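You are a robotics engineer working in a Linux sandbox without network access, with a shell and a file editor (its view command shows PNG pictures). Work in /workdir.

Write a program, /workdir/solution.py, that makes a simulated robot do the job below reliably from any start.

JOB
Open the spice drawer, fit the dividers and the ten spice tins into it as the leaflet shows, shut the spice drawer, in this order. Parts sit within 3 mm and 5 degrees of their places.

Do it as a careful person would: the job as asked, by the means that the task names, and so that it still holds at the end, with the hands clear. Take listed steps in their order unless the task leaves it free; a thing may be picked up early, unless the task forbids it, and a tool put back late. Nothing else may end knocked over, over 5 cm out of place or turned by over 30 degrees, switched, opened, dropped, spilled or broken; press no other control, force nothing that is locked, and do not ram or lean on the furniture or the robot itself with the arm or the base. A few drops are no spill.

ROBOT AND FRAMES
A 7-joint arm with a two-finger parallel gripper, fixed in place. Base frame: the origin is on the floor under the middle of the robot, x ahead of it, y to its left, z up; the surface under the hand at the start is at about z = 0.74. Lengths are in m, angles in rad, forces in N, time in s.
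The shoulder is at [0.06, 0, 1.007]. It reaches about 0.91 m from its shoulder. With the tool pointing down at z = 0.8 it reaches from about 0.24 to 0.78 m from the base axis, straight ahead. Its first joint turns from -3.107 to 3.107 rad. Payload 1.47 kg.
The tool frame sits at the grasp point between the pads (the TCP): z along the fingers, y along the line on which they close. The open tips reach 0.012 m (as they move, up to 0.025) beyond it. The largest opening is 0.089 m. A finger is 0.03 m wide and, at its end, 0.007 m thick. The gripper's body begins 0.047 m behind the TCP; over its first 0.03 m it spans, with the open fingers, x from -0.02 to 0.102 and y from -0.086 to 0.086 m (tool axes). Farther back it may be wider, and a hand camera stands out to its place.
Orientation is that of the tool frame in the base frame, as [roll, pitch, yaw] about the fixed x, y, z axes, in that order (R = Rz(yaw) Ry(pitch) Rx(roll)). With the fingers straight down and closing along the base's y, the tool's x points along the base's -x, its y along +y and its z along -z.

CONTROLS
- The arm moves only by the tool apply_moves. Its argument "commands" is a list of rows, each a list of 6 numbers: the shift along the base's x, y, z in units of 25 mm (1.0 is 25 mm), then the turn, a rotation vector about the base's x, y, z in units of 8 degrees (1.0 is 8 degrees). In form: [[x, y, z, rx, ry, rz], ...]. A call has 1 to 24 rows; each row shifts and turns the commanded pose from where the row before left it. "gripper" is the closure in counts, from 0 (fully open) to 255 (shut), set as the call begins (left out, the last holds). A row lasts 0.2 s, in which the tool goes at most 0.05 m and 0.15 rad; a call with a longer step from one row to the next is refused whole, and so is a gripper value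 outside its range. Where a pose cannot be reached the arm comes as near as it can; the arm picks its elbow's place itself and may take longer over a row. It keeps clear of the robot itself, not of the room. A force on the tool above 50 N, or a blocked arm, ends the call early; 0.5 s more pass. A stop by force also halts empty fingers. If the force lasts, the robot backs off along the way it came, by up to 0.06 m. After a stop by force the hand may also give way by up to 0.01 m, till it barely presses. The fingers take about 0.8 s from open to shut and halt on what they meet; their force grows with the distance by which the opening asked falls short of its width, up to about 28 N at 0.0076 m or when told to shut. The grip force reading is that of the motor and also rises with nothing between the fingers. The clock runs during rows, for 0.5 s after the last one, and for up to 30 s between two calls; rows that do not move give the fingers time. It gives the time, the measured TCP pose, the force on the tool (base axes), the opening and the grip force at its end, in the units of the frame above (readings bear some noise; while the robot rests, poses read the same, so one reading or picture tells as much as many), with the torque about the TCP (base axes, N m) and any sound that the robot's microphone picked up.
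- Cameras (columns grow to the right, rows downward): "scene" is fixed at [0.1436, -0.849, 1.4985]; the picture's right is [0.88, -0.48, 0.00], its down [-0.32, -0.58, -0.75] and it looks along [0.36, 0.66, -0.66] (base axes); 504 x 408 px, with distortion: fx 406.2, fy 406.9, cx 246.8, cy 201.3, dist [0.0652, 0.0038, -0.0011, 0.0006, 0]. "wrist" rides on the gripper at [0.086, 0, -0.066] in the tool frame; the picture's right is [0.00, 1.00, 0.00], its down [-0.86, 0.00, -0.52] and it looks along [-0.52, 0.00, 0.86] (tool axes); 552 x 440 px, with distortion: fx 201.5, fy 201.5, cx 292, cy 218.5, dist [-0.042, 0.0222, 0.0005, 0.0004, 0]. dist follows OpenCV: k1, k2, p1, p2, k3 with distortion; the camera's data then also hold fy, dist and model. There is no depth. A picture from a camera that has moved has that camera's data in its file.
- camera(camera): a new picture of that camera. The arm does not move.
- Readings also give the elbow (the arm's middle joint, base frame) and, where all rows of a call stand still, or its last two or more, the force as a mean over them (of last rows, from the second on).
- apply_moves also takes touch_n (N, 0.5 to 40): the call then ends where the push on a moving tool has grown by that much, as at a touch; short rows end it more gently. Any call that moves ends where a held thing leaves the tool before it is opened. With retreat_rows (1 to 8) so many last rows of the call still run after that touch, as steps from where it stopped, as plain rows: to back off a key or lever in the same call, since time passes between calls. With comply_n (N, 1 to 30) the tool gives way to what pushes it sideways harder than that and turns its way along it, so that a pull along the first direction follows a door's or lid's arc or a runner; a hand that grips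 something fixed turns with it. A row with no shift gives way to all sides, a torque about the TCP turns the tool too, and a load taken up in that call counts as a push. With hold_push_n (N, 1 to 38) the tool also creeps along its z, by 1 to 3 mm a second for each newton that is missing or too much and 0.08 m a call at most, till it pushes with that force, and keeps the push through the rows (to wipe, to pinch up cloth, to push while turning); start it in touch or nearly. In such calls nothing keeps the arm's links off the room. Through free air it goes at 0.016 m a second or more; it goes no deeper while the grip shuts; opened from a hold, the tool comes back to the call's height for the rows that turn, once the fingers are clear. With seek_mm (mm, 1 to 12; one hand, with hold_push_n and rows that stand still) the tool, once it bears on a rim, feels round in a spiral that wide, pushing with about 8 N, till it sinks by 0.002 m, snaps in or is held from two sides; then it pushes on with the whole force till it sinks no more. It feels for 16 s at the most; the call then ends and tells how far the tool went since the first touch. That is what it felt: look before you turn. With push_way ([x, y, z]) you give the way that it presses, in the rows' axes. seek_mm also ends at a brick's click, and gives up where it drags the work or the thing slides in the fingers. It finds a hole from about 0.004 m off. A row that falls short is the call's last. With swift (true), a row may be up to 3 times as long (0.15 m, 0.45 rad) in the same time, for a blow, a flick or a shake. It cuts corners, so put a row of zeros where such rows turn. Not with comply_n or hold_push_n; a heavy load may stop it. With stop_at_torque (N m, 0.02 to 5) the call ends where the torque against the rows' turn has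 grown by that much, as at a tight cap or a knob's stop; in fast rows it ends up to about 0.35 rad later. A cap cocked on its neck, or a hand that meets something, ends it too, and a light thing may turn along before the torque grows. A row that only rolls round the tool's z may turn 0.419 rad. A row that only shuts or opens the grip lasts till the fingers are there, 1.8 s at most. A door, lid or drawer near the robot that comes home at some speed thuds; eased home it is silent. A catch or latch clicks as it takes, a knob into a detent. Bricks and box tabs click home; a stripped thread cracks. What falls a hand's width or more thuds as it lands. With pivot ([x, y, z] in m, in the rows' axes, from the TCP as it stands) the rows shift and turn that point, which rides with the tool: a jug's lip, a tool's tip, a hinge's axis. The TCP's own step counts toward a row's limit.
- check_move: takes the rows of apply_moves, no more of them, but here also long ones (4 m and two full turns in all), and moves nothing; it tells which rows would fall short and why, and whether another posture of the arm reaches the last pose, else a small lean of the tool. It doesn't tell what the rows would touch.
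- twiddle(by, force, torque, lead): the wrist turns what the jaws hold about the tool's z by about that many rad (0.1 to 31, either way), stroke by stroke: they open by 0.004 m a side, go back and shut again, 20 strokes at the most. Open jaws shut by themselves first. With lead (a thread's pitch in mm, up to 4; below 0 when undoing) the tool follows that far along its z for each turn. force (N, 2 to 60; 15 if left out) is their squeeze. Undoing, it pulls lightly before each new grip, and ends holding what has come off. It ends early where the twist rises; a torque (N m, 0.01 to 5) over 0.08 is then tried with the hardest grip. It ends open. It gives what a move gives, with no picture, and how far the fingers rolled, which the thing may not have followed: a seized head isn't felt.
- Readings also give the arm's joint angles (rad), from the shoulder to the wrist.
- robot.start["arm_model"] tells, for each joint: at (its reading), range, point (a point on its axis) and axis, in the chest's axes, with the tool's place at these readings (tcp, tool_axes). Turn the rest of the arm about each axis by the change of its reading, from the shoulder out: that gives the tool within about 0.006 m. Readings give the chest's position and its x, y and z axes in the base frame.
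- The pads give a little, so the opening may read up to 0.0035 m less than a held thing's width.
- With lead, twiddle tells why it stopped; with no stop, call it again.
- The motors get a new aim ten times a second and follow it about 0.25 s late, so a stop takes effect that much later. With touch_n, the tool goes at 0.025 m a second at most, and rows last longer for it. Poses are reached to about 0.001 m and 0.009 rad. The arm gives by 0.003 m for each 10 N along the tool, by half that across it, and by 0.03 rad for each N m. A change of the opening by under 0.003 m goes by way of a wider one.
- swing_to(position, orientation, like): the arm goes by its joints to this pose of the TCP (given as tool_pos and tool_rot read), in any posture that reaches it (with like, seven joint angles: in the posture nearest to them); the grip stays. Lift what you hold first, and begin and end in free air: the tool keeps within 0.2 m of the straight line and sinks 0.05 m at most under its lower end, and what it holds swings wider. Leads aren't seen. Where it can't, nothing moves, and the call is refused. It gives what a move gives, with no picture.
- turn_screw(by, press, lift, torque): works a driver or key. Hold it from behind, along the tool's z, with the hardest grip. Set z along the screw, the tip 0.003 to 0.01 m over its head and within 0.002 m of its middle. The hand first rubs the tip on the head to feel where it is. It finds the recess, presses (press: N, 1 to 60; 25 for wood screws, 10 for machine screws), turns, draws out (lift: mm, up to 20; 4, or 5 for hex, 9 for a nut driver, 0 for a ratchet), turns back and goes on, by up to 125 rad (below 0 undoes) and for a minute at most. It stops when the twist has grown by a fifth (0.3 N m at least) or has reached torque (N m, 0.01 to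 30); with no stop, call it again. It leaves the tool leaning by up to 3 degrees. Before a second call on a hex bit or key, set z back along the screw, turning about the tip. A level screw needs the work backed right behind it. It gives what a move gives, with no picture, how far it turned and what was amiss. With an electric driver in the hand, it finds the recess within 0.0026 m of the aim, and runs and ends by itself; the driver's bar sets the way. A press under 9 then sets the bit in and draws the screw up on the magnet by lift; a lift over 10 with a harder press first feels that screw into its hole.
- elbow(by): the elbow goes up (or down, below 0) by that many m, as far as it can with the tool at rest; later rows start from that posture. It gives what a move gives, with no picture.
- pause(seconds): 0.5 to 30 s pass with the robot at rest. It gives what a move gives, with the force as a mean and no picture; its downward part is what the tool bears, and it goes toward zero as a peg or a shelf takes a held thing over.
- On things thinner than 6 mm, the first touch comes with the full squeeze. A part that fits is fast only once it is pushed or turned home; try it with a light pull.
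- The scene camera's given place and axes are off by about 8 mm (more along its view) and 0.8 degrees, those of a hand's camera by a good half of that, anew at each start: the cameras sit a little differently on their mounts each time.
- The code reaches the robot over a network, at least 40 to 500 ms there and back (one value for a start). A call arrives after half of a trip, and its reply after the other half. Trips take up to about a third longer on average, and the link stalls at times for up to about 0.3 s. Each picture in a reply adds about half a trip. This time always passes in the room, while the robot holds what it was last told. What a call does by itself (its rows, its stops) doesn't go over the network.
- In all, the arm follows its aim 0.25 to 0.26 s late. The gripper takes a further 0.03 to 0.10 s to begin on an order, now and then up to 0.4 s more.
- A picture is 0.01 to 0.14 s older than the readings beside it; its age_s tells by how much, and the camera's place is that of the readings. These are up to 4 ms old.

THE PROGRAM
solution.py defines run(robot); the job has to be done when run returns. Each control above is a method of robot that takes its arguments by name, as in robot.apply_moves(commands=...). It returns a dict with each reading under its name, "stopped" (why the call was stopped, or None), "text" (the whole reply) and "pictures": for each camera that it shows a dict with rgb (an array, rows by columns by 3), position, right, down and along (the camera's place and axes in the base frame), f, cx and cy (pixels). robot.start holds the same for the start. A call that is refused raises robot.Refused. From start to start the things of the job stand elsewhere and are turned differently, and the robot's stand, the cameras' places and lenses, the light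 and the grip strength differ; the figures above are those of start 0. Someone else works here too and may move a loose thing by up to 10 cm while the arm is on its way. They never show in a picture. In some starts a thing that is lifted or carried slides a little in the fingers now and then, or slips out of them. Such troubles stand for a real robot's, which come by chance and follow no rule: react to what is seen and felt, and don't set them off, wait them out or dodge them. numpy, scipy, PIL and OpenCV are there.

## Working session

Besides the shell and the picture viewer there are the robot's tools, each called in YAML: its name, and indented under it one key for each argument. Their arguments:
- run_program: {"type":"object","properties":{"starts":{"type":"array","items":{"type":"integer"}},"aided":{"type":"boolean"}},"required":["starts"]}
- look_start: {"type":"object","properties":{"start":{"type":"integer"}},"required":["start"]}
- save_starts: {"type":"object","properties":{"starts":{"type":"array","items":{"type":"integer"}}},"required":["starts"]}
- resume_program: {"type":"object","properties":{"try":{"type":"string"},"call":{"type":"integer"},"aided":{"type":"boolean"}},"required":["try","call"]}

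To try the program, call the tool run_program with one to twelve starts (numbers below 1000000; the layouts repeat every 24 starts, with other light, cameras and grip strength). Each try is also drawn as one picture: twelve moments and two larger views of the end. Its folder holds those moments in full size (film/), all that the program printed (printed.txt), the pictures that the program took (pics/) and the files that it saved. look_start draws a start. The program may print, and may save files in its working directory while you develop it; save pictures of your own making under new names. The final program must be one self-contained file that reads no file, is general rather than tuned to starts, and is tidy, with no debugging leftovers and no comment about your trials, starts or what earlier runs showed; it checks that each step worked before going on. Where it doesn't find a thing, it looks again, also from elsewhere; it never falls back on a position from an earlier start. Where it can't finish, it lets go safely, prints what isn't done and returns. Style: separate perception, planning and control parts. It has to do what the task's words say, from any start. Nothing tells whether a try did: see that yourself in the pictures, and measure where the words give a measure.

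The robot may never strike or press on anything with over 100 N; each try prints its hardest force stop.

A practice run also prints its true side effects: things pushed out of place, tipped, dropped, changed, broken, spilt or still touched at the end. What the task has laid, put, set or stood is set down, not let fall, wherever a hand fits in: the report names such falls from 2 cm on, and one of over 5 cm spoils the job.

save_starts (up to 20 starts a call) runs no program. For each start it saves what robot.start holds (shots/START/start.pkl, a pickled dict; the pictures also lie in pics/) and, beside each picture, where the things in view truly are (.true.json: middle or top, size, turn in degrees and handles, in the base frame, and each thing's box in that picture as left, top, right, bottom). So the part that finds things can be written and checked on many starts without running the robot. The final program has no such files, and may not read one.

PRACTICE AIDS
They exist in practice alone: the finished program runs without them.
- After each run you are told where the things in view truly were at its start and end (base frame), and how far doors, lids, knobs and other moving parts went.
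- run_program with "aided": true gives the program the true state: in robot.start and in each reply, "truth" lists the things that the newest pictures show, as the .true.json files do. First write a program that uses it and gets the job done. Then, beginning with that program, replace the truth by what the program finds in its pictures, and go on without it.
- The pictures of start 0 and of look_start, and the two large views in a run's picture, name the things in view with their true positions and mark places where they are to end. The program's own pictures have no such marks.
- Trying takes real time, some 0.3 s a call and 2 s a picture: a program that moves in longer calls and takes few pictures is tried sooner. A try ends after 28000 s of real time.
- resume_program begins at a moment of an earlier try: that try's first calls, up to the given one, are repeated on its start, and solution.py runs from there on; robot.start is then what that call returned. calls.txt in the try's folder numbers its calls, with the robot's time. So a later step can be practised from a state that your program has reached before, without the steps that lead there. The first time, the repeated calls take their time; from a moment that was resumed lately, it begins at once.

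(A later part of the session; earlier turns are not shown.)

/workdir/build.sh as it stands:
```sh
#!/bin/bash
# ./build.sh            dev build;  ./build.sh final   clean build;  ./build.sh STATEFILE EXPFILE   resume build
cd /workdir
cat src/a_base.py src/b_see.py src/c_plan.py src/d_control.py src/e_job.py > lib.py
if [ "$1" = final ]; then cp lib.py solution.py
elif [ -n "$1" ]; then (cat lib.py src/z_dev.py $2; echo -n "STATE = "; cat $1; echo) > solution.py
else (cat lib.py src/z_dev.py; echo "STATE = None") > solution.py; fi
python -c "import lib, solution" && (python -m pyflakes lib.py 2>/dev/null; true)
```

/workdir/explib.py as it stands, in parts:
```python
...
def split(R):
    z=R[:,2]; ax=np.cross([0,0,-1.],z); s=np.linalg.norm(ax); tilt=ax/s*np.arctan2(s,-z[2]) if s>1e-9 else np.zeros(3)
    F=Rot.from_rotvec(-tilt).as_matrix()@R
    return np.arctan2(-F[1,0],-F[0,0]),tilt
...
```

run_program:
  starts: [120,121,122,123,124,125,126,127,128,129,130,131]
  aided: false

```text
start 120: the program ran to its end; ended at 847 s after 440 calls; force stops 0; side effects: none; picture: runs/016_start120/film.png
truly, at the start (base frame, m): spice drawer middle [0.698, -0.07, 0.781], slid to 0.0 (shut 0.0, open 0.175); long divider middle [0.519, 0.369, 0.768], turned -26.0 degrees; short divider middle [0.501, 0.331, 0.768], turned -26.0 degrees; short divider middle [0.483, 0.293, 0.768], turned -26.0 degrees; short divider middle [0.465, 0.255, 0.768], turned -26.0 degrees; short divider middle [0.447, 0.217, 0.768], turned -26.0 degrees; paprika tin middle [0.439, -0.053, 0.77], turned 43.0 degrees; basil tin middle [0.497, -0.48, 0.77], turned -6.0 degrees; salt tin middle [0.568, -0.375, 0.77], turned -175.0 degrees; sumac tin middle [0.816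, -0.407, 0.77], turned -45.0 degrees; curry tin middle [0.472, -0.166, 0.77], turned 40.0 degrees; poppy seed tin middle [0.444, -0.343, 0.77], turned -164.0 degrees; turmeric tin middle [0.662, -0.535, 0.77], turned 93.0 degrees; pepper tin middle [0.446, -0.267, 0.77], turned -113.0 degrees; mint tin middle [0.411, -0.54, 0.77], turned -148.0 degrees; cinnamon tin middle [0.672, -0.372, 0.77], turned 156.0 degrees
truly, at the end (base frame, m): spice drawer middle [0.698, -0.07, 0.781], slid to 0.0 (shut 0.0, open 0.175); divider rack middle [0.483, 0.293, 0.75], turned -116.0 degrees; leaflet middle [0.857, 0.364, 0.873], turned -88.0 degrees
truly, parts that move: spice drawer slides from 0 (shut) to 175 (open) mm: 0 at the start, 0 to 175 on the way, 0 at the end
Done: look over the table
Done: clear the drawer's way
Done: open the drawer
Done: fit the dividers
Done: fit the tins
Done: shut the drawer
Done: put the rack back

start 121: the program ran to its end; ended at 882 s after 440 calls; force stops 0; side effects: none; picture: runs/016_start121/film.png
truly, at the start (base frame, m): spice drawer middle [0.648, 0.08, 0.781], slid to 0.0 (shut 0.0, open 0.175); long divider middle [0.524, 0.501, 0.768], turned -18.0 degrees; short divider middle [0.511, 0.461, 0.768], turned -18.0 degrees; short divider middle [0.498, 0.421, 0.768], turned -18.0 degrees; short divider middle [0.485, 0.381, 0.768], turned -18.0 degrees; short divider middle [0.471, 0.341, 0.768], turned -18.0 degrees; paprika tin middle [0.515, -0.228, 0.77], turned -178.0 degrees; basil tin middle [0.472, 0.077, 0.77], turned 153.0 degrees; salt tin middle [0.361, 0.098, 0.77], turned -64.0 degrees; sumac tin middle [0.413, -0.127, 0.77], turned -69.0 degrees; curry tin middle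 [0.704, -0.225, 0.77], turned -109.0 degrees; poppy seed tin middle [0.385, -0.394, 0.77], turned -156.0 degrees; turmeric tin middle [0.55, -0.092, 0.77], turned 10.0 degrees; pepper tin middle [0.386, -0.284, 0.77], turned -55.0 degrees; mint tin middle [0.531, -0.364, 0.77], turned -148.0 degrees; cinnamon tin middle [0.366, 0.005, 0.77], turned -52.0 degrees
truly, at the end (base frame, m): spice drawer middle [0.648, 0.08, 0.781], slid to 0.0 (shut 0.0, open 0.175); divider rack middle [0.498, 0.421, 0.75], turned -108.0 degrees; leaflet middle [0.861, 0.509, 0.873], turned -90.0 degrees
truly, parts that move: spice drawer slides from 0 (shut) to 175 (open) mm: 0 at the start, 0 to 175 on the way, 0 at the end
Done: look over the table
Done: clear the drawer's way
Done: open the drawer
Done: fit the dividers
Done: fit the tins
Done: shut the drawer
Done: put the rack back

start 122: the program ran to its end; ended at 782 s after 434 calls; force stops 0; side effects: none; picture: runs/016_start122/film.png
truly, at the start (base frame, m): spice drawer middle [0.698, 0.03, 0.781], slid to 0.0 (shut 0.0, open 0.175); long divider middle [0.549, 0.418, 0.768], turned 20.0 degrees; short divider middle [0.563, 0.378, 0.768], turned 20.0 degrees; short divider middle [0.578, 0.339, 0.768], turned 20.0 degrees; short divider middle [0.592, 0.3, 0.768], turned 20.0 degrees; short divider middle [0.607, 0.26, 0.768], turned 20.0 degrees; paprika tin middle [0.575, -0.072, 0.77], turned 61.0 degrees; basil tin middle [0.538, -0.384, 0.77], turned -70.0 degrees; salt tin middle [0.4, -0.015, 0.77], turned -95.0 degrees; sumac tin middle [0.458, -0.37, 0.77], turned -67.0 degrees; curry tin middle [0.505, -0.157, 0.77], turned -125.0 degrees; poppy seed tin middle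 [0.762, -0.211, 0.77], turned 111.0 degrees; turmeric tin middle [0.413, -0.152, 0.77], turned -44.0 degrees; pepper tin middle [0.609, -0.162, 0.77], turned 21.0 degrees; mint tin middle [0.501, -0.474, 0.77], turned -141.0 degrees; cinnamon tin middle [0.571, 0.086, 0.77], turned 172.0 degrees
truly, at the end (base frame, m): spice drawer middle [0.698, 0.03, 0.781], slid to -0.0 (shut 0.0, open 0.175); divider rack middle [0.572, 0.336, 0.75], turned -70.0 degrees; leaflet middle [0.861, 0.46, 0.873], turned -89.0 degrees
truly, parts that move: spice drawer slides from 0 (shut) to 175 (open) mm: 0 at the start, 0 to 175 on the way, -0 at the end
Done: look over the table
Done: clear the drawer's way
Done: open the drawer
Done: fit the dividers
Done: fit the tins
Done: shut the drawer
Done: put the rack back

start 123: the program ran to its end; ended at 935 s after 447 calls; force stops 0; side effects: none; picture: runs/016_start123/film.png
truly, at the start (base frame, m): spice drawer middle [0.648, 0.18, 0.781], slid to 0.0 (shut 0.0, open 0.175); long divider middle [0.479, 0.556, 0.768], turned -26.0 degrees; short divider middle [0.461, 0.519, 0.768], turned -26.0 degrees; short divider middle [0.443, 0.481, 0.768], turned -26.0 degrees; short divider middle [0.424, 0.443, 0.768], turned -26.0 degrees; short divider middle [0.406, 0.405, 0.768], turned -26.0 degrees; paprika tin middle [0.665, -0.074, 0.77], turned 75.0 degrees; basil tin middle [0.66, -0.269, 0.77], turned -88.0 degrees; salt tin middle [0.452, 0.172, 0.77], turned -158.0 degrees; sumac tin middle [0.375, 0.259, 0.77], turned 120.0 degrees; curry tin middle [0.407, -0.081, 0.77], turned -155.0 degrees; poppy seed tin middle [0.559, -0.038, 0.77], turned 173.0 degrees; turmeric tin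 middle [0.361, -0.187, 0.77], turned 76.0 degrees; pepper tin middle [0.432, 0.043, 0.77], turned 163.0 degrees; mint tin middle [0.484, -0.055, 0.77], turned -85.0 degrees; cinnamon tin middle [0.677, -0.152, 0.77], turned 110.0 degrees
truly, at the end (base frame, m): spice drawer middle [0.648, 0.18, 0.781], slid to 0.0 (shut 0.0, open 0.175); divider rack middle [0.443, 0.481, 0.75], turned -116.0 degrees
truly, parts that move: spice drawer slides from 0 (shut) to 175 (open) mm: 0 at the start, 0 to 175 on the way, 0 at the end
Done: look over the table
Done: clear the drawer's way
Done: open the drawer
Done: fit the dividers
Done: fit the tins
Done: shut the drawer
Done: put the rack back

start 124: the program ran to its end; ended at 784 s after 413 calls; force stops 0; side effects: none; picture: runs/016_start124/film.png
truly, at the start (base frame, m): spice drawer middle [0.648, 0.08, 0.781], slid to 0.0 (shut 0.0, open 0.175); long divider middle [0.504, 0.445, 0.768], turned -14.0 degrees; short divider middle [0.494, 0.404, 0.768], turned -14.0 degrees; short divider middle [0.484, 0.363, 0.768], turned -14.0 degrees; short divider middle [0.474, 0.322, 0.768], turned -14.0 degrees; short divider middle [0.464, 0.282, 0.768], turned -14.0 degrees; paprika tin middle [0.507, 0.055, 0.77], turned -153.0 degrees; basil tin middle [0.582, -0.431, 0.77], turned -122.0 degrees; salt tin middle [0.438, 0.162, 0.77], turned -159.0 degrees; sumac tin middle [0.407, -0.266, 0.77], turned -25.0 degrees; curry tin middle [0.501, -0.371, 0.77], turned -171.0 degrees; poppy seed tin middle [0.581, -0.354, 0.77], turned 178.0 degrees; turmeric tin middle [0.351, 0.041, 0.77], turned 177.0 degrees; pepper tin middle [0.573, -0.142, 0.77], turned 81.0 degrees; mint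 tin middle [0.66, -0.299, 0.77], turned 97.0 degrees; cinnamon tin middle [0.443, -0.178, 0.77], turned 75.0 degrees
truly, at the end (base frame, m): spice drawer middle [0.648, 0.08, 0.781], slid to -0.0 (shut 0.0, open 0.175); divider rack middle [0.484, 0.364, 0.75], turned -104.0 degrees; leaflet middle [0.824, 0.504, 0.873], turned -93.0 degrees
truly, parts that move: spice drawer slides from 0 (shut) to 175 (open) mm: 0 at the start, 0 to 175 on the way, -0 at the end
Done: look over the table
Done: clear the drawer's way
Done: open the drawer
Done: fit the dividers
Done: fit the tins
Done: shut the drawer
Done: put the rack back

start 125: the program ran to its end; ended at 792 s after 434 calls; force stops 0; side effects: none; picture: runs/016_start125/film.png
truly, at the start (base frame, m): spice drawer middle [0.648, 0.08, 0.781], slid to 0.0 (shut 0.0, open 0.175); long divider middle [0.487, 0.432, 0.768], turned 4.0 degrees; short divider middle [0.49, 0.39, 0.768], turned 4.0 degrees; short divider middle [0.493, 0.348, 0.768], turned 4.0 degrees; short divider middle [0.496, 0.306, 0.768], turned 4.0 degrees; short divider middle [0.499, 0.264, 0.768], turned 4.0 degrees; paprika tin middle [0.494, 0.123, 0.77], turned 42.0 degrees; basil tin middle [0.396, -0.091, 0.77], turned -86.0 degrees; salt tin middle [0.764, -0.158, 0.77], turned 79.0 degrees; sumac tin middle [0.484, -0.139, 0.77], turned 101.0 degrees; curry tin middle [0.611, -0.179, 0.77], turned 180.0 degrees; poppy seed tin middle [0.537, -0.267, 0.77], turned 33.0 degrees; turmeric tin middle [0.35, -0.19, 0.77], turned 117.0 degrees; pepper tin middle [0.704, -0.291, 0.77], turned 102.0 degrees; mint tin middle [0.448, -0.318, 0.77], turned -121.0 degrees; cinnamon tin middle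 [0.451, 0.031, 0.77], turned -98.0 degrees
truly, at the end (base frame, m): spice drawer middle [0.648, 0.08, 0.781], slid to -0.0 (shut 0.0, open 0.175); divider rack middle [0.493, 0.347, 0.75], turned -86.0 degrees; leaflet middle [0.863, 0.502, 0.873], turned -90.0 degrees
truly, parts that move: spice drawer slides from 0 (shut) to 175 (open) mm: 0 at the start, 0 to 175 on the way, -0 at the end
Done: look over the table
Done: clear the drawer's way
Done: open the drawer
Done: fit the dividers
Done: fit the tins
Done: shut the drawer
Done: put the rack back

start 126: the program ran to its end; ended at 768 s after 444 calls; force stops 0; side effects: none; picture: runs/016_start126/film.png
truly, at the start (base frame, m): spice drawer middle [0.402, 0.515, 0.781], slid to 0.0 (shut 0.0, open 0.175); long divider middle [-0.019, 0.75, 0.768], turned 60.0 degrees; short divider middle [0.018, 0.729, 0.768], turned 60.0 degrees; short divider middle [0.054, 0.708, 0.768], turned 60.0 degrees; short divider middle [0.09, 0.686, 0.768], turned 60.0 degrees; short divider middle [0.126, 0.665, 0.768], turned 60.0 degrees; paprika tin middle [0.56, 0.056, 0.77], turned -133.0 degrees; basil tin middle [0.591, 0.239, 0.77], turned 83.0 degrees; salt tin middle [0.459, 0.297, 0.77], turned -134.0 degrees; sumac tin middle [0.235, 0.331, 0.77], turned -101.0 degrees; curry tin middle [0.691, 0.275, 0.77], turned 34.0 degrees; poppy seed tin middle [0.73, 0.121, 0.77], turned 108.0 degrees; turmeric tin middle [0.51, 0.164, 0.77], turned -8.0 degrees; pepper tin middle [0.394, 0.146, 0.77], turned 58.0 degrees; mint tin middle [0.609, -0.04, 0.77], turned -96.0 degrees; cinnamon tin middle [0.254, 0.461, 0.77], turned 108.0 degrees
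truly, at the end (base frame, m): spice drawer middle [0.402, 0.515, 0.781], slid to 0.0 (shut 0.0, open 0.175); divider rack middle [0.054, 0.707, 0.75], turned -30.0 degrees; leaflet middle [0.259, 0.967, 0.873], turned -43.0 degrees
truly, parts that move: spice drawer slides from 0 (shut) to 175 (open) mm: 0 at the start, 0 to 175 on the way, 0 at the end
Done: look over the table
Done: clear the drawer's way
Done: open the drawer
Done: fit the dividers
Done: fit the tins
Done: shut the drawer
Done: put the rack back

start 127: the program ran to its end; ended at 710 s after 416 calls; force stops 0; side effects: none; picture: runs/016_start127/film.png
truly, at the start (base frame, m): spice drawer middle [0.472, 0.444, 0.781], slid to 0.0 (shut 0.0, open 0.175); long divider middle [0.037, 0.631, 0.768], turned 67.0 degrees; short divider middle [0.076, 0.615, 0.768], turned 67.0 degrees; short divider middle [0.114, 0.599, 0.768], turned 67.0 degrees; short divider middle [0.153, 0.582, 0.768], turned 67.0 degrees; short divider middle [0.192, 0.566, 0.768], turned 67.0 degrees; paprika tin middle [0.453, 0.185, 0.77], turned -34.0 degrees; basil tin middle [0.686, -0.024, 0.77], turned 3.0 degrees; salt tin middle [0.338, 0.36, 0.77], turned 99.0 degrees; sumac tin middle [0.72, 0.111, 0.77], turned 62.0 degrees; curry tin middle [0.714, 0.219, 0.77], turned 55.0 degrees; poppy seed tin middle [0.711, 0.315, 0.77], turned -51.0 degrees; turmeric tin middle [0.445, 0.087, 0.77], turned -98.0 degrees; pepper tin middle [0.53, 0.219, 0.77], turned -113.0 degrees; mint tin middle [0.572, -0.001, 0.77], turned 165.0 degrees; cinnamon tin middle [0.591, 0.126, 0.77], turned -38.0 degrees
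truly, at the end (base frame, m): spice drawer middle [0.472, 0.444, 0.781], slid to 0.0001 (shut 0.0, open 0.175); divider rack middle [0.114, 0.599, 0.75], turned -23.0 degrees; leaflet middle [0.267, 0.845, 0.873], turned -43.0 degrees
truly, parts that move: spice drawer slides from 0 (shut) to 175 (open) mm: 0 at the start, 0 to 175 on the way, 0.1 at the end
Done: look over the table
Done: clear the drawer's way
Done: open the drawer
Done: fit the dividers
Done: fit the tins
Done: shut the drawer
Done: put the rack back

start 128: the program ran to its end; ended at 1101 s after 538 calls; force stops 0; side effects: none; picture: runs/016_start128/film.png
truly, at the start (base frame, m): spice drawer middle [0.698, -0.02, 0.781], slid to 0.0 (shut 0.0, open 0.175); long divider middle [0.526, 0.296, 0.768], turned -1.0 degrees; short divider middle [0.526, 0.254, 0.768], turned -1.0 degrees; short divider middle [0.526, 0.212, 0.768], turned -1.0 degrees; short divider middle [0.525, 0.17, 0.768], turned -1.0 degrees; short divider middle [0.525, 0.128, 0.768], turned -1.0 degrees; paprika tin middle [0.692, -0.465, 0.77], turned 115.0 degrees; basil tin middle [0.411, -0.476, 0.77], turned 26.0 degrees; salt tin middle [0.573, -0.526, 0.77], turned -103.0 degrees; sumac tin middle [0.628, -0.295, 0.77], turned 72.0 degrees; curry tin middle [0.558, -0.038, 0.77], turned -56.0 degrees; poppy seed tin middle [0.585, -0.414, 0.77], turned 102.0 degrees; turmeric tin middle [0.541, -0.209, 0.77], turned -34.0 degrees; pepper tin middle [0.428, -0.161, 0.77], turned 107.0 degrees; mint tin middle [0.543, -0.295, 0.77], turned -71.0 degrees; cinnamon tin middle [0.452, -0.243, 0.77], turned -88.0 degrees
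truly, at the end (base frame, m): spice drawer middle [0.698, -0.02, 0.781], slid to 0.0 (shut 0.0, open 0.175); divider rack middle [0.52, 0.214, 0.75], turned -90.0 degrees; leaflet middle [0.848, 0.399, 0.873], turned -94.0 degrees
truly, parts that move: spice drawer slides from 0 (shut) to 175 (open) mm: 0 at the start, 0 to 175 on the way, 0 at the end
Done: look over the table
Done: clear the drawer's way
Done: open the drawer
Done: fit the dividers
Done: fit the tins
Done: shut the drawer
Done: put the rack back

start 129: the program ran to its end; ended at 804 s after 457 calls; force stops 0; side effects: none; picture: runs/016_start129/film.png
truly, at the start (base frame, m): spice drawer middle [0.331, 0.585, 0.781], slid to 0.0 (shut 0.0, open 0.175); long divider middle [-0.013, 0.733, 0.768], turned 34.0 degrees; short divider middle [0.011, 0.698, 0.768], turned 34.0 degrees; short divider middle [0.035, 0.663, 0.768], turned 34.0 degrees; short divider middle [0.058, 0.629, 0.768], turned 34.0 degrees; short divider middle [0.082, 0.594, 0.768], turned 34.0 degrees; paprika tin middle [0.562, 0.401, 0.77], turned 24.0 degrees; basil tin middle [0.255, 0.292, 0.77], turned 65.0 degrees; salt tin middle [0.513, 0.281, 0.77], turned -161.0 degrees; sumac tin middle [0.432, 0.246, 0.77], turned -140.0 degrees; curry tin middle [0.674, 0.256, 0.77], turned 128.0 degrees; poppy seed tin middle [0.659, 0.149, 0.77], turned -45.0 degrees; turmeric tin middle [0.197, 0.352, 0.77], turned 168.0 degrees; pepper tin middle [0.456, 0.117, 0.77], turned 138.0 degrees; mint tin middle [0.523, 0.045, 0.77], turned 89.0 degrees; cinnamon tin middle [0.186, 0.541, 0.77], turned -16.0 degrees
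truly, at the end (base frame, m): spice drawer middle [0.331, 0.585, 0.781], slid to 0.0 (shut 0.0, open 0.175); divider rack middle [0.032, 0.659, 0.75], turned -56.0 degrees
truly, parts that move: spice drawer slides from 0 (shut) to 175 (open) mm: 0 at the start, 0 to 175 on the way, 0 at the end
Done: look over the table
Done: clear the drawer's way
Done: open the drawer
Done: fit the dividers
Done: fit the tins
Done: shut the drawer
Done: put the rack back

start 130: the program ran to its end; ended at 836 s after 424 calls; force stops 0; side effects: none; picture: runs/016_start130/film.png
truly, at the start (base frame, m): spice drawer middle [0.648, -0.07, 0.781], slid to 0.0 (shut 0.0, open 0.175); long divider middle [0.478, 0.285, 0.768], turned -21.0 degrees; short divider middle [0.463, 0.246, 0.768], turned -21.0 degrees; short divider middle [0.448, 0.207, 0.768], turned -21.0 degrees; short divider middle [0.433, 0.167, 0.768], turned -21.0 degrees; short divider middle [0.418, 0.128, 0.768], turned -21.0 degrees; paprika tin middle [0.372, -0.308, 0.77], turned 19.0 degrees; basil tin middle [0.58, -0.324, 0.77], turned 114.0 degrees; salt tin middle [0.394, 0.001, 0.77], turned -158.0 degrees; sumac tin middle [0.365, -0.514, 0.77], turned 98.0 degrees; curry tin middle [0.618, -0.467, 0.77], turned 116.0 degrees; poppy seed tin middle [0.446, -0.093, 0.77], turned 171.0 degrees; turmeric tin middle [0.448, -0.181, 0.77], turned 48.0 degrees; pepper tin middle [0.49, -0.556, 0.77], turned 176.0 degrees; mint tin middle [0.687, -0.357, 0.77], turned 89.0 degrees; cinnamon tin middle [0.425, -0.388, 0.77], turned -99.0 degrees
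truly, at the end (base frame, m): spice drawer middle [0.648, -0.07, 0.781], slid to 0.0 (shut 0.0, open 0.175); divider rack middle [0.448, 0.209, 0.75], turned -111.0 degrees; leaflet middle [0.786, 0.364, 0.873], turned -87.0 degrees
truly, parts that move: spice drawer slides from 0 (shut) to 175 (open) mm: 0 at the start, 0 to 175 on the way, 0 at the end
Done: look over the table
Done: clear the drawer's way
Done: open the drawer
Done: fit the dividers
Done: fit the tins
Done: shut the drawer
Done: put the rack back

start 131: the program ran to its end; ended at 1109 s after 562 calls; force stops 0; side effects: none; picture: runs/016_start131/film.png
truly, at the start (base frame, m): spice drawer middle [0.698, 0.03, 0.781], slid to 0.0 (shut 0.0, open 0.175); long divider middle [0.572, 0.476, 0.768], turned -8.0 degrees; short divider middle [0.566, 0.434, 0.768], turned -8.0 degrees; short divider middle [0.561, 0.393, 0.768], turned -8.0 degrees; short divider middle [0.555, 0.351, 0.768], turned -8.0 degrees; short divider middle [0.549, 0.309, 0.768], turned -8.0 degrees; paprika tin middle [0.491, -0.38, 0.77], turned 157.0 degrees; basil tin middle [0.657, -0.209, 0.77], turned 67.0 degrees; salt tin middle [0.559, -0.104, 0.77], turned -48.0 degrees; sumac tin middle [0.466, 0.049, 0.77], turned -142.0 degrees; curry tin middle [0.626, -0.285, 0.77], turned -61.0 degrees; poppy seed tin middle [0.842, -0.264, 0.77], turned 13.0 degrees; turmeric tin middle [0.585, -0.475, 0.77], turned -46.0 degrees; pepper tin middle [0.665, -0.395, 0.77], turned -28.0 degrees; mint tin middle [0.431, -0.176, 0.77], turned 64.0 degrees; cinnamon tin middle [0.506, -0.182, 0.77], turned -82.0 degrees
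truly, at the end (base frame, m): spice drawer middle [0.698, 0.03, 0.781], slid to 0.0 (shut 0.0, open 0.175); divider rack middle [0.561, 0.392, 0.75], turned -98.0 degrees; leaflet middle [0.91, 0.45, 0.873], turned -91.0 degrees
truly, parts that move: spice drawer slides from 0 (shut) to 175 (open) mm: 0 at the start, 0 to 175 on the way, 0 at the end
Done: look over the table
Done: clear the drawer's way
Done: open the drawer
Done: fit the dividers
Done: fit the tins
Done: shut the drawer
Done: put the rack back
```

```bash
cd /workdir; ls runs/016_start120 runs/016_start120/film; ls runs/016_start120/pics | tail -30; tail -25 runs/016_start120/calls.txt | cut -c1-200
```

```text
runs/016_start120:
calls.txt
film
film.png
pics
printed.txt
solution.py

runs/016_start120/film:
00_0s.png
01_37s.png
02_77s.png
03_102s.png
04_132s.png
05_208s.png
06_262s.png
07_368s.png
08_460s.png
09_575s.png
10_791s.png
11_847s.png
441_wrist.json
441_wrist.png
446_wrist.json
446_wrist.png
453_wrist.json
453_wrist.png
455_wrist.json
455_wrist.png
457_wrist.json
457_wrist.png
459_wrist.json
459_wrist.png
461_wrist.json
461_wrist.png
464_wrist.json
464_wrist.png
466_wrist.json
466_wrist.png
468_wrist.json
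468_wrist.png
470_wrist.json
470_wrist.png
472_wrist.json
472_wrist.png
474_wrist.json
474_wrist.png
486_wrist.json
486_wrist.png
488_wrist.json
488_wrist.png
416 790.6 s camera
417 793.4 s apply_moves
418 793.6 s camera
419 797.1 s apply_moves
420 797.3 s camera
421 800.7 s apply_moves
422 800.9 s camera
423 804.6 s apply_moves
424 804.8 s camera
425 806.7 s apply_moves
426 807.0 s camera
427 813.3 s apply_moves
428 816.4 s apply_moves
429 818.3 s apply_moves
430 819.7 s apply_moves
431 827.0 s apply_moves
432 829.9 s apply_moves
433 831.3 s apply_moves
434 832.4 s apply_moves
435 838.0 s apply_moves
436 839.9 s apply_moves
437 840.1 s camera
438 844.7 s apply_moves
439 844.9 s camera
440 847.0 s apply_moves
```

View /workdir/runs/016_start128/film.png

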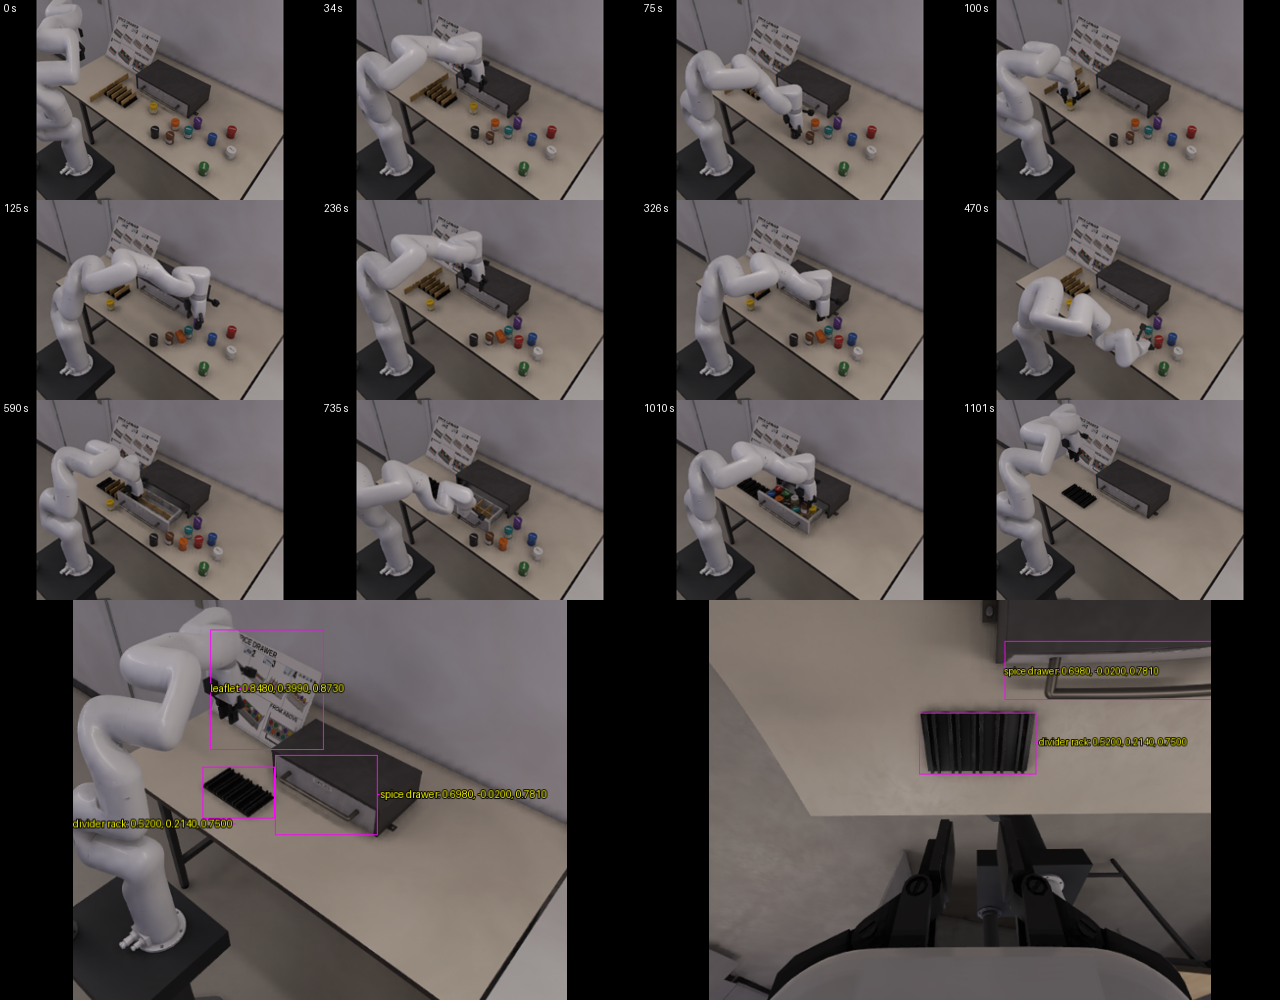

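```bash
cd /workdir && cat > mont.py <<'EOF'
import sys,glob,cv2,numpy as np
tiles=[]
for d in sys.argv[2:]:
    f=sorted(glob.glob(d+'/pics/*_wrist.png'),key=lambda s:int(s.split('/')[-1].split('_')[0]))
    # last run of tin checks: find from the end the picture with most saturated colour
    best=max(f[-16:],key=lambda s:(cv2.cvtColor(cv2.imread(s),cv2.COLOR_BGR2HSV)[...,1]>110).sum()*(1 if True else 0))
    im=cv2.imread(best)[40:340,66:516]
    cv2.putText(im,d.split('/')[-1]+' '+best.split('/')[-1][:3],(5,15),0,0.5,(255,255,255),1)
    tiles.append(im)
while len(tiles)%3: tiles.append(np.zeros_like(tiles[0]))
cv2.imwrite(sys.argv[1],np.vstack([np.hstack(tiles[i:i+3]) for i in range(0,len(tiles),3)]))
EOF
python mont.py m016.png runs/016_start*
```

```text
(no output)
```

View /workdir/m016.png

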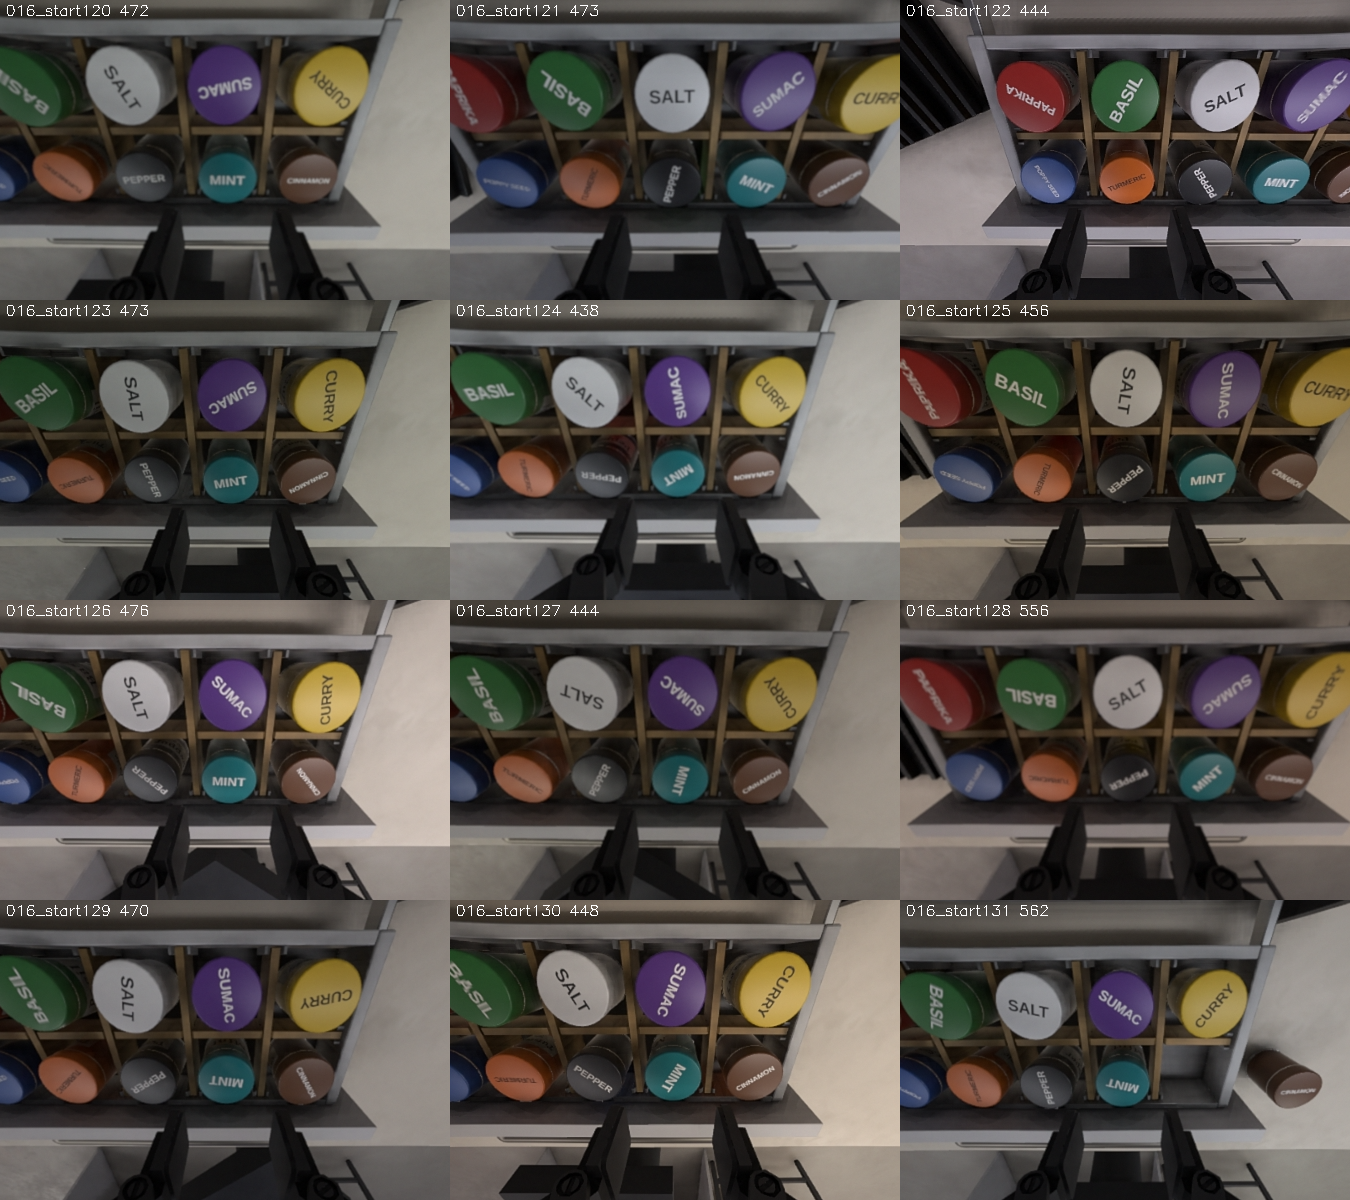

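```bash
cd /workdir && ls runs/016_start131/pics/*png | tail -22 | tr '\n' ' '; ls runs/016_start120/pics/*png | head -12 | tr '\n' ' '; ls *.png | grep -i leaf; python - <<'EOF'
import glob,cv2,numpy as np
f=sorted(glob.glob('runs/016_start131/pics/*_wrist.png'),key=lambda s:int(s.split('/')[-1].split('_')[0]))[-16:]
t=[]
for s in f:
    im=cv2.resize(cv2.imread(s),None,fx=.62,fy=.62,interpolation=cv2.INTER_AREA); cv2.putText(im,s.split('/')[-1][:3],(5,15),0,.5,(255,255,255),1); t.append(im)
cv2.imwrite('m131.png',np.vstack([np.hstack(t[i:i+4]) for i in range(0,16,4)]))
EOF
```

```text
runs/016_start131/pics/531_wrist.png runs/016_start131/pics/533_wrist.png runs/016_start131/pics/538_wrist.png runs/016_start131/pics/545_wrist.png runs/016_start131/pics/547_wrist.png runs/016_start131/pics/553_wrist.png runs/016_start131/pics/562_wrist.png runs/016_start131/pics/564_wrist.png runs/016_start131/pics/569_wrist.png runs/016_start131/pics/580_wrist.png runs/016_start131/pics/582_wrist.png runs/016_start131/pics/584_wrist.png runs/016_start131/pics/586_wrist.png runs/016_start131/pics/588_wrist.png runs/016_start131/pics/590_wrist.png runs/016_start131/pics/592_wrist.png runs/016_start131/pics/594_wrist.png runs/016_start131/pics/596_wrist.png runs/016_start131/pics/599_wrist.png runs/016_start131/pics/601_wrist.png runs/016_start131/pics/613_wrist.png runs/016_start131/pics/615_wrist.png runs/016_start120/pics/000_scene.png runs/016_start120/pics/000_wrist.png runs/016_start120/pics/005_wrist.png runs/016_start120/pics/008_wrist.png runs/016_start120/pics/010_wrist.png runs/016_start120/pics/013_wrist.png runs/016_start120/pics/016_wrist.png runs/016_start120/pics/018_wrist.png runs/016_start120/pics/021_wrist.png runs/016_start120/pics/024_wrist.png runs/016_start120/pics/038_wrist.png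 runs/016_start120/pics/052_wrist.png 
```

View /workdir/m131.png

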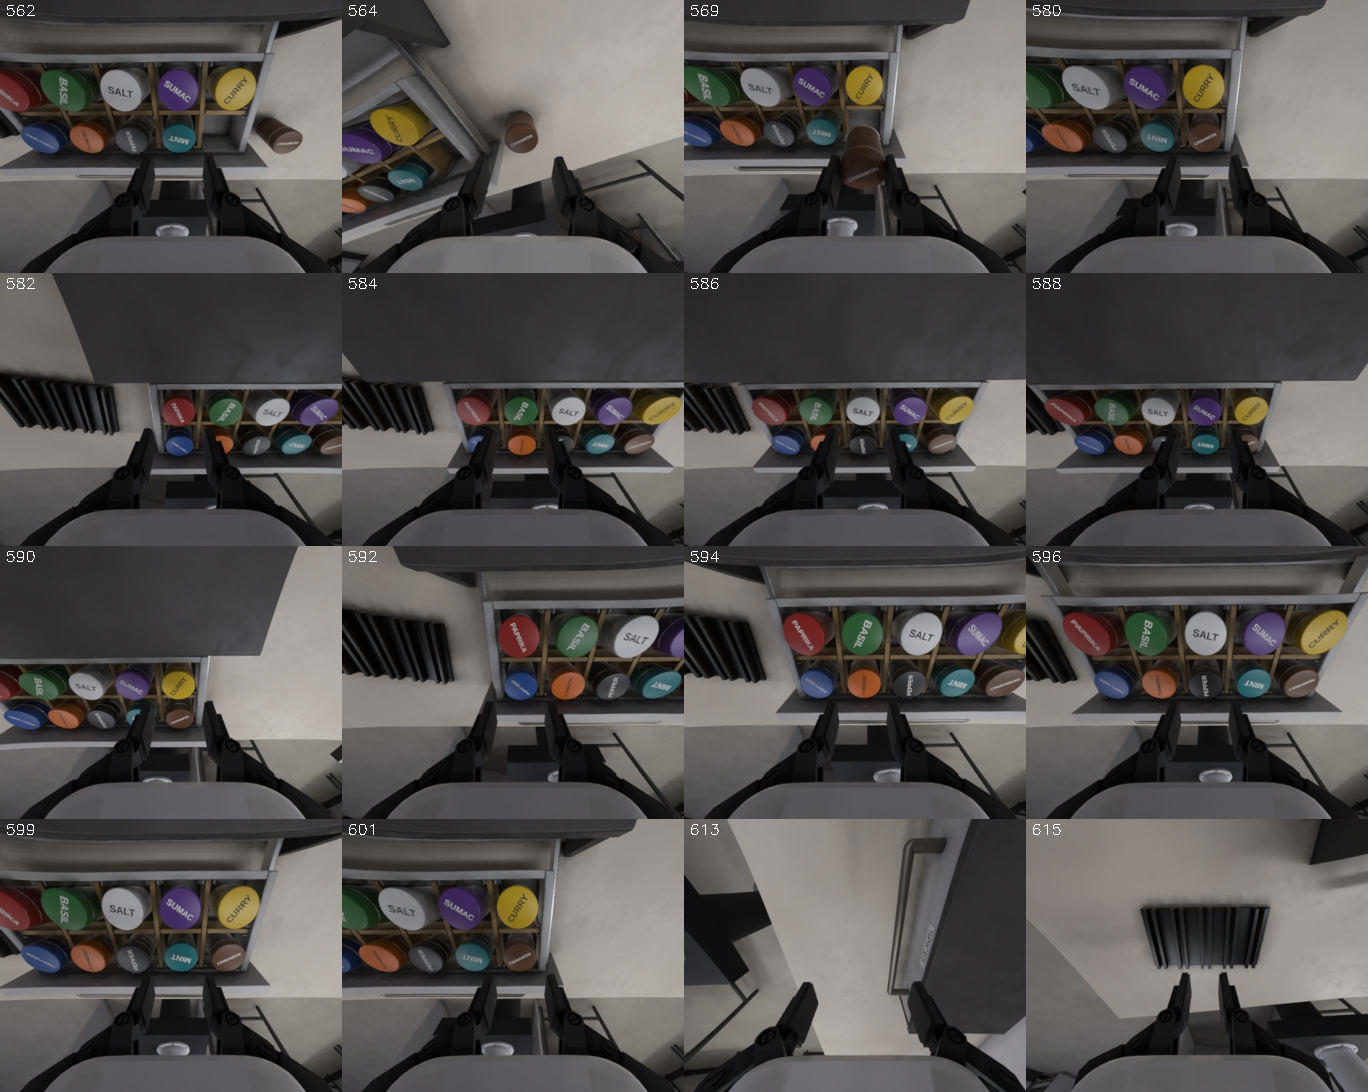

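```bash
cd /workdir && python - <<'EOF'
import cv2,numpy as np
im=cv2.imread('runs/016_start120/pics/013_wrist.png'); print(im.shape)
cv2.imwrite('leaf.png',cv2.resize(im[:330],None,fx=2.6,fy=2.6,interpolation=cv2.INTER_CUBIC))
EOF
```

```text
(440, 552, 3)
```

View /workdir/leaf.png

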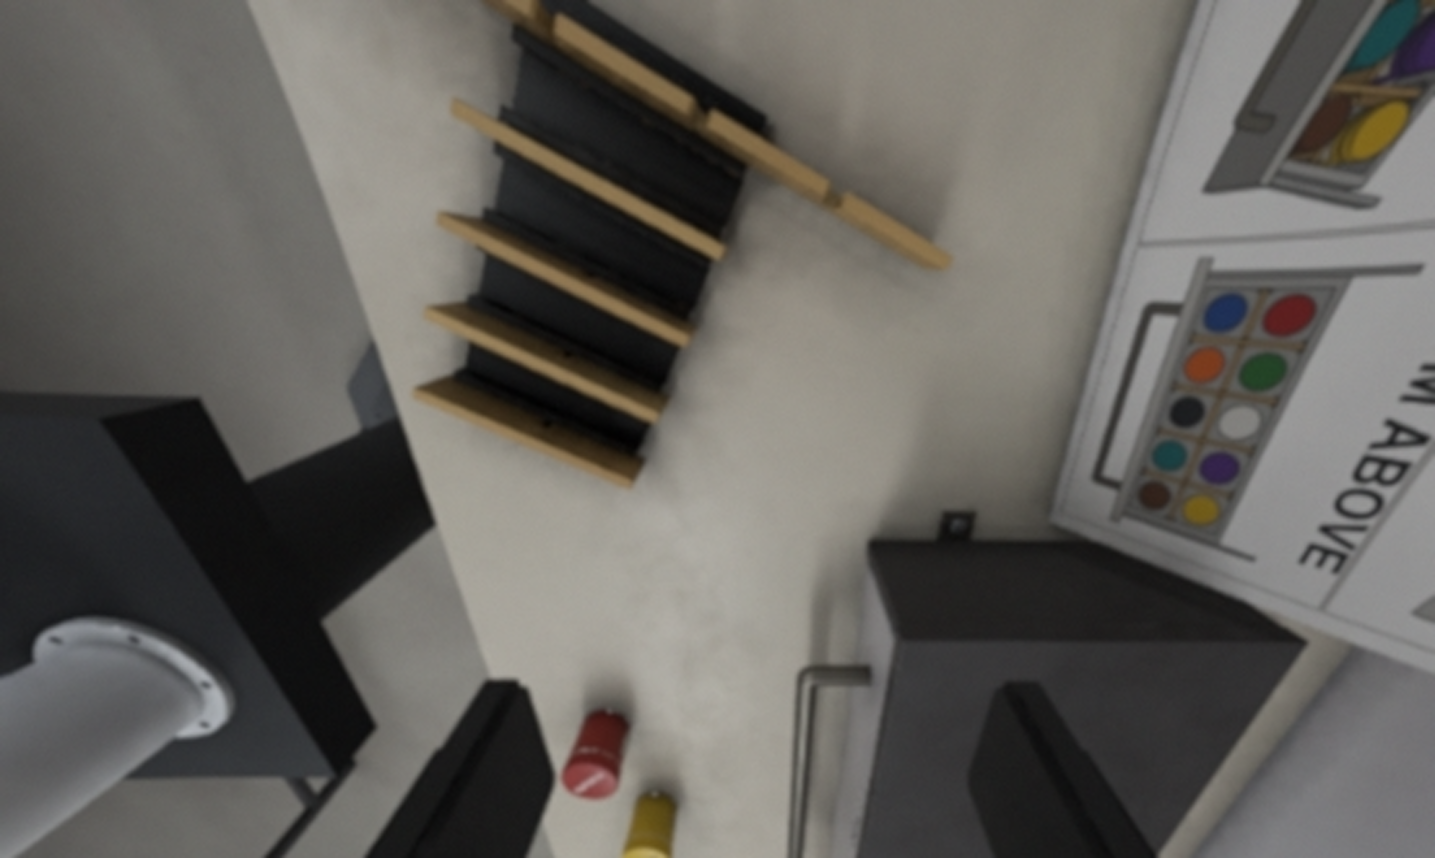

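```bash
cd /workdir && cp solution.py final_016.py && ./build.sh && cat fin.py && cat dig.py
```

```text
import sys,re,numpy as np
from lib import *
for f in sys.argv[1:]:
    L=[l for l in open(f+'/dev.txt') if l.startswith('FINAL')]
    if not L: continue
    D=Pose.upright(0,0); out=[]; names=list(TIN_COLOURS)
    for l in L[-15:]:
        m=re.match(r'FINAL (.*) \[(.*)\] (\S+) (\S+)',l); p=np.array(m[2].split(),float)
        if 'tin' in m[1]: e=p-cell_place(D,names.index(m[1][:-4])).p*1e3
        else: e=min((p-q.p*1e3 for q,_ in divider_places(D)),key=np.linalg.norm)
        out.append(f"{m[1][:3]}({e[0]:.1f},{e[1]:.1f},{e[2]:.0f};{m[3]})")
    print(f[-8:],len(L),' '.join(out))
import sys,re,os
keep=('DROP','locate_fallen','plan_grasp','plan_push','< grip_fallen','> turn_up','< turn_up','> stand_divider','< take_stray','< insert_divider','< press_home','FAILED','> fit_divider','< reach_in','> leave_slipped','> drag_rack','> take_racked','> fit_tin ')
for run in sys.argv[1:]:
    L=[l.strip() for l in open(f'runs/{run}/dev.txt') if any(k in l for k in keep)]
    print('=====',run,len(L))
    out=['']
    for l in L:
        l=re.sub(r'\s+',' ',l).replace('locate_fallen_divider','LFD').replace('locate_fallen_tin','LFT').replace('[ ','[')
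        if l.startswith('> fit_divider'): out.append(l)
        elif l.startswith(('< insert_divider','< press_home','< reach_in','< turn_up','< grip_fallen','< take_stray','> leave_slipped','> take_racked')): out[-1]+=' |'+l.split()[1][:6]+('!' if 'False' in l else '')
        else:
            l=re.sub(r' z-row \[[^\]]*\]','',l) if 'LFD' in l else l
            out.append(re.sub(r' \([\d.]+s\)','',l)[:175])
    a=int(os.environ.get('A',0)); print('\n'.join(out[a:a+int(os.environ.get('N',34))]))
```

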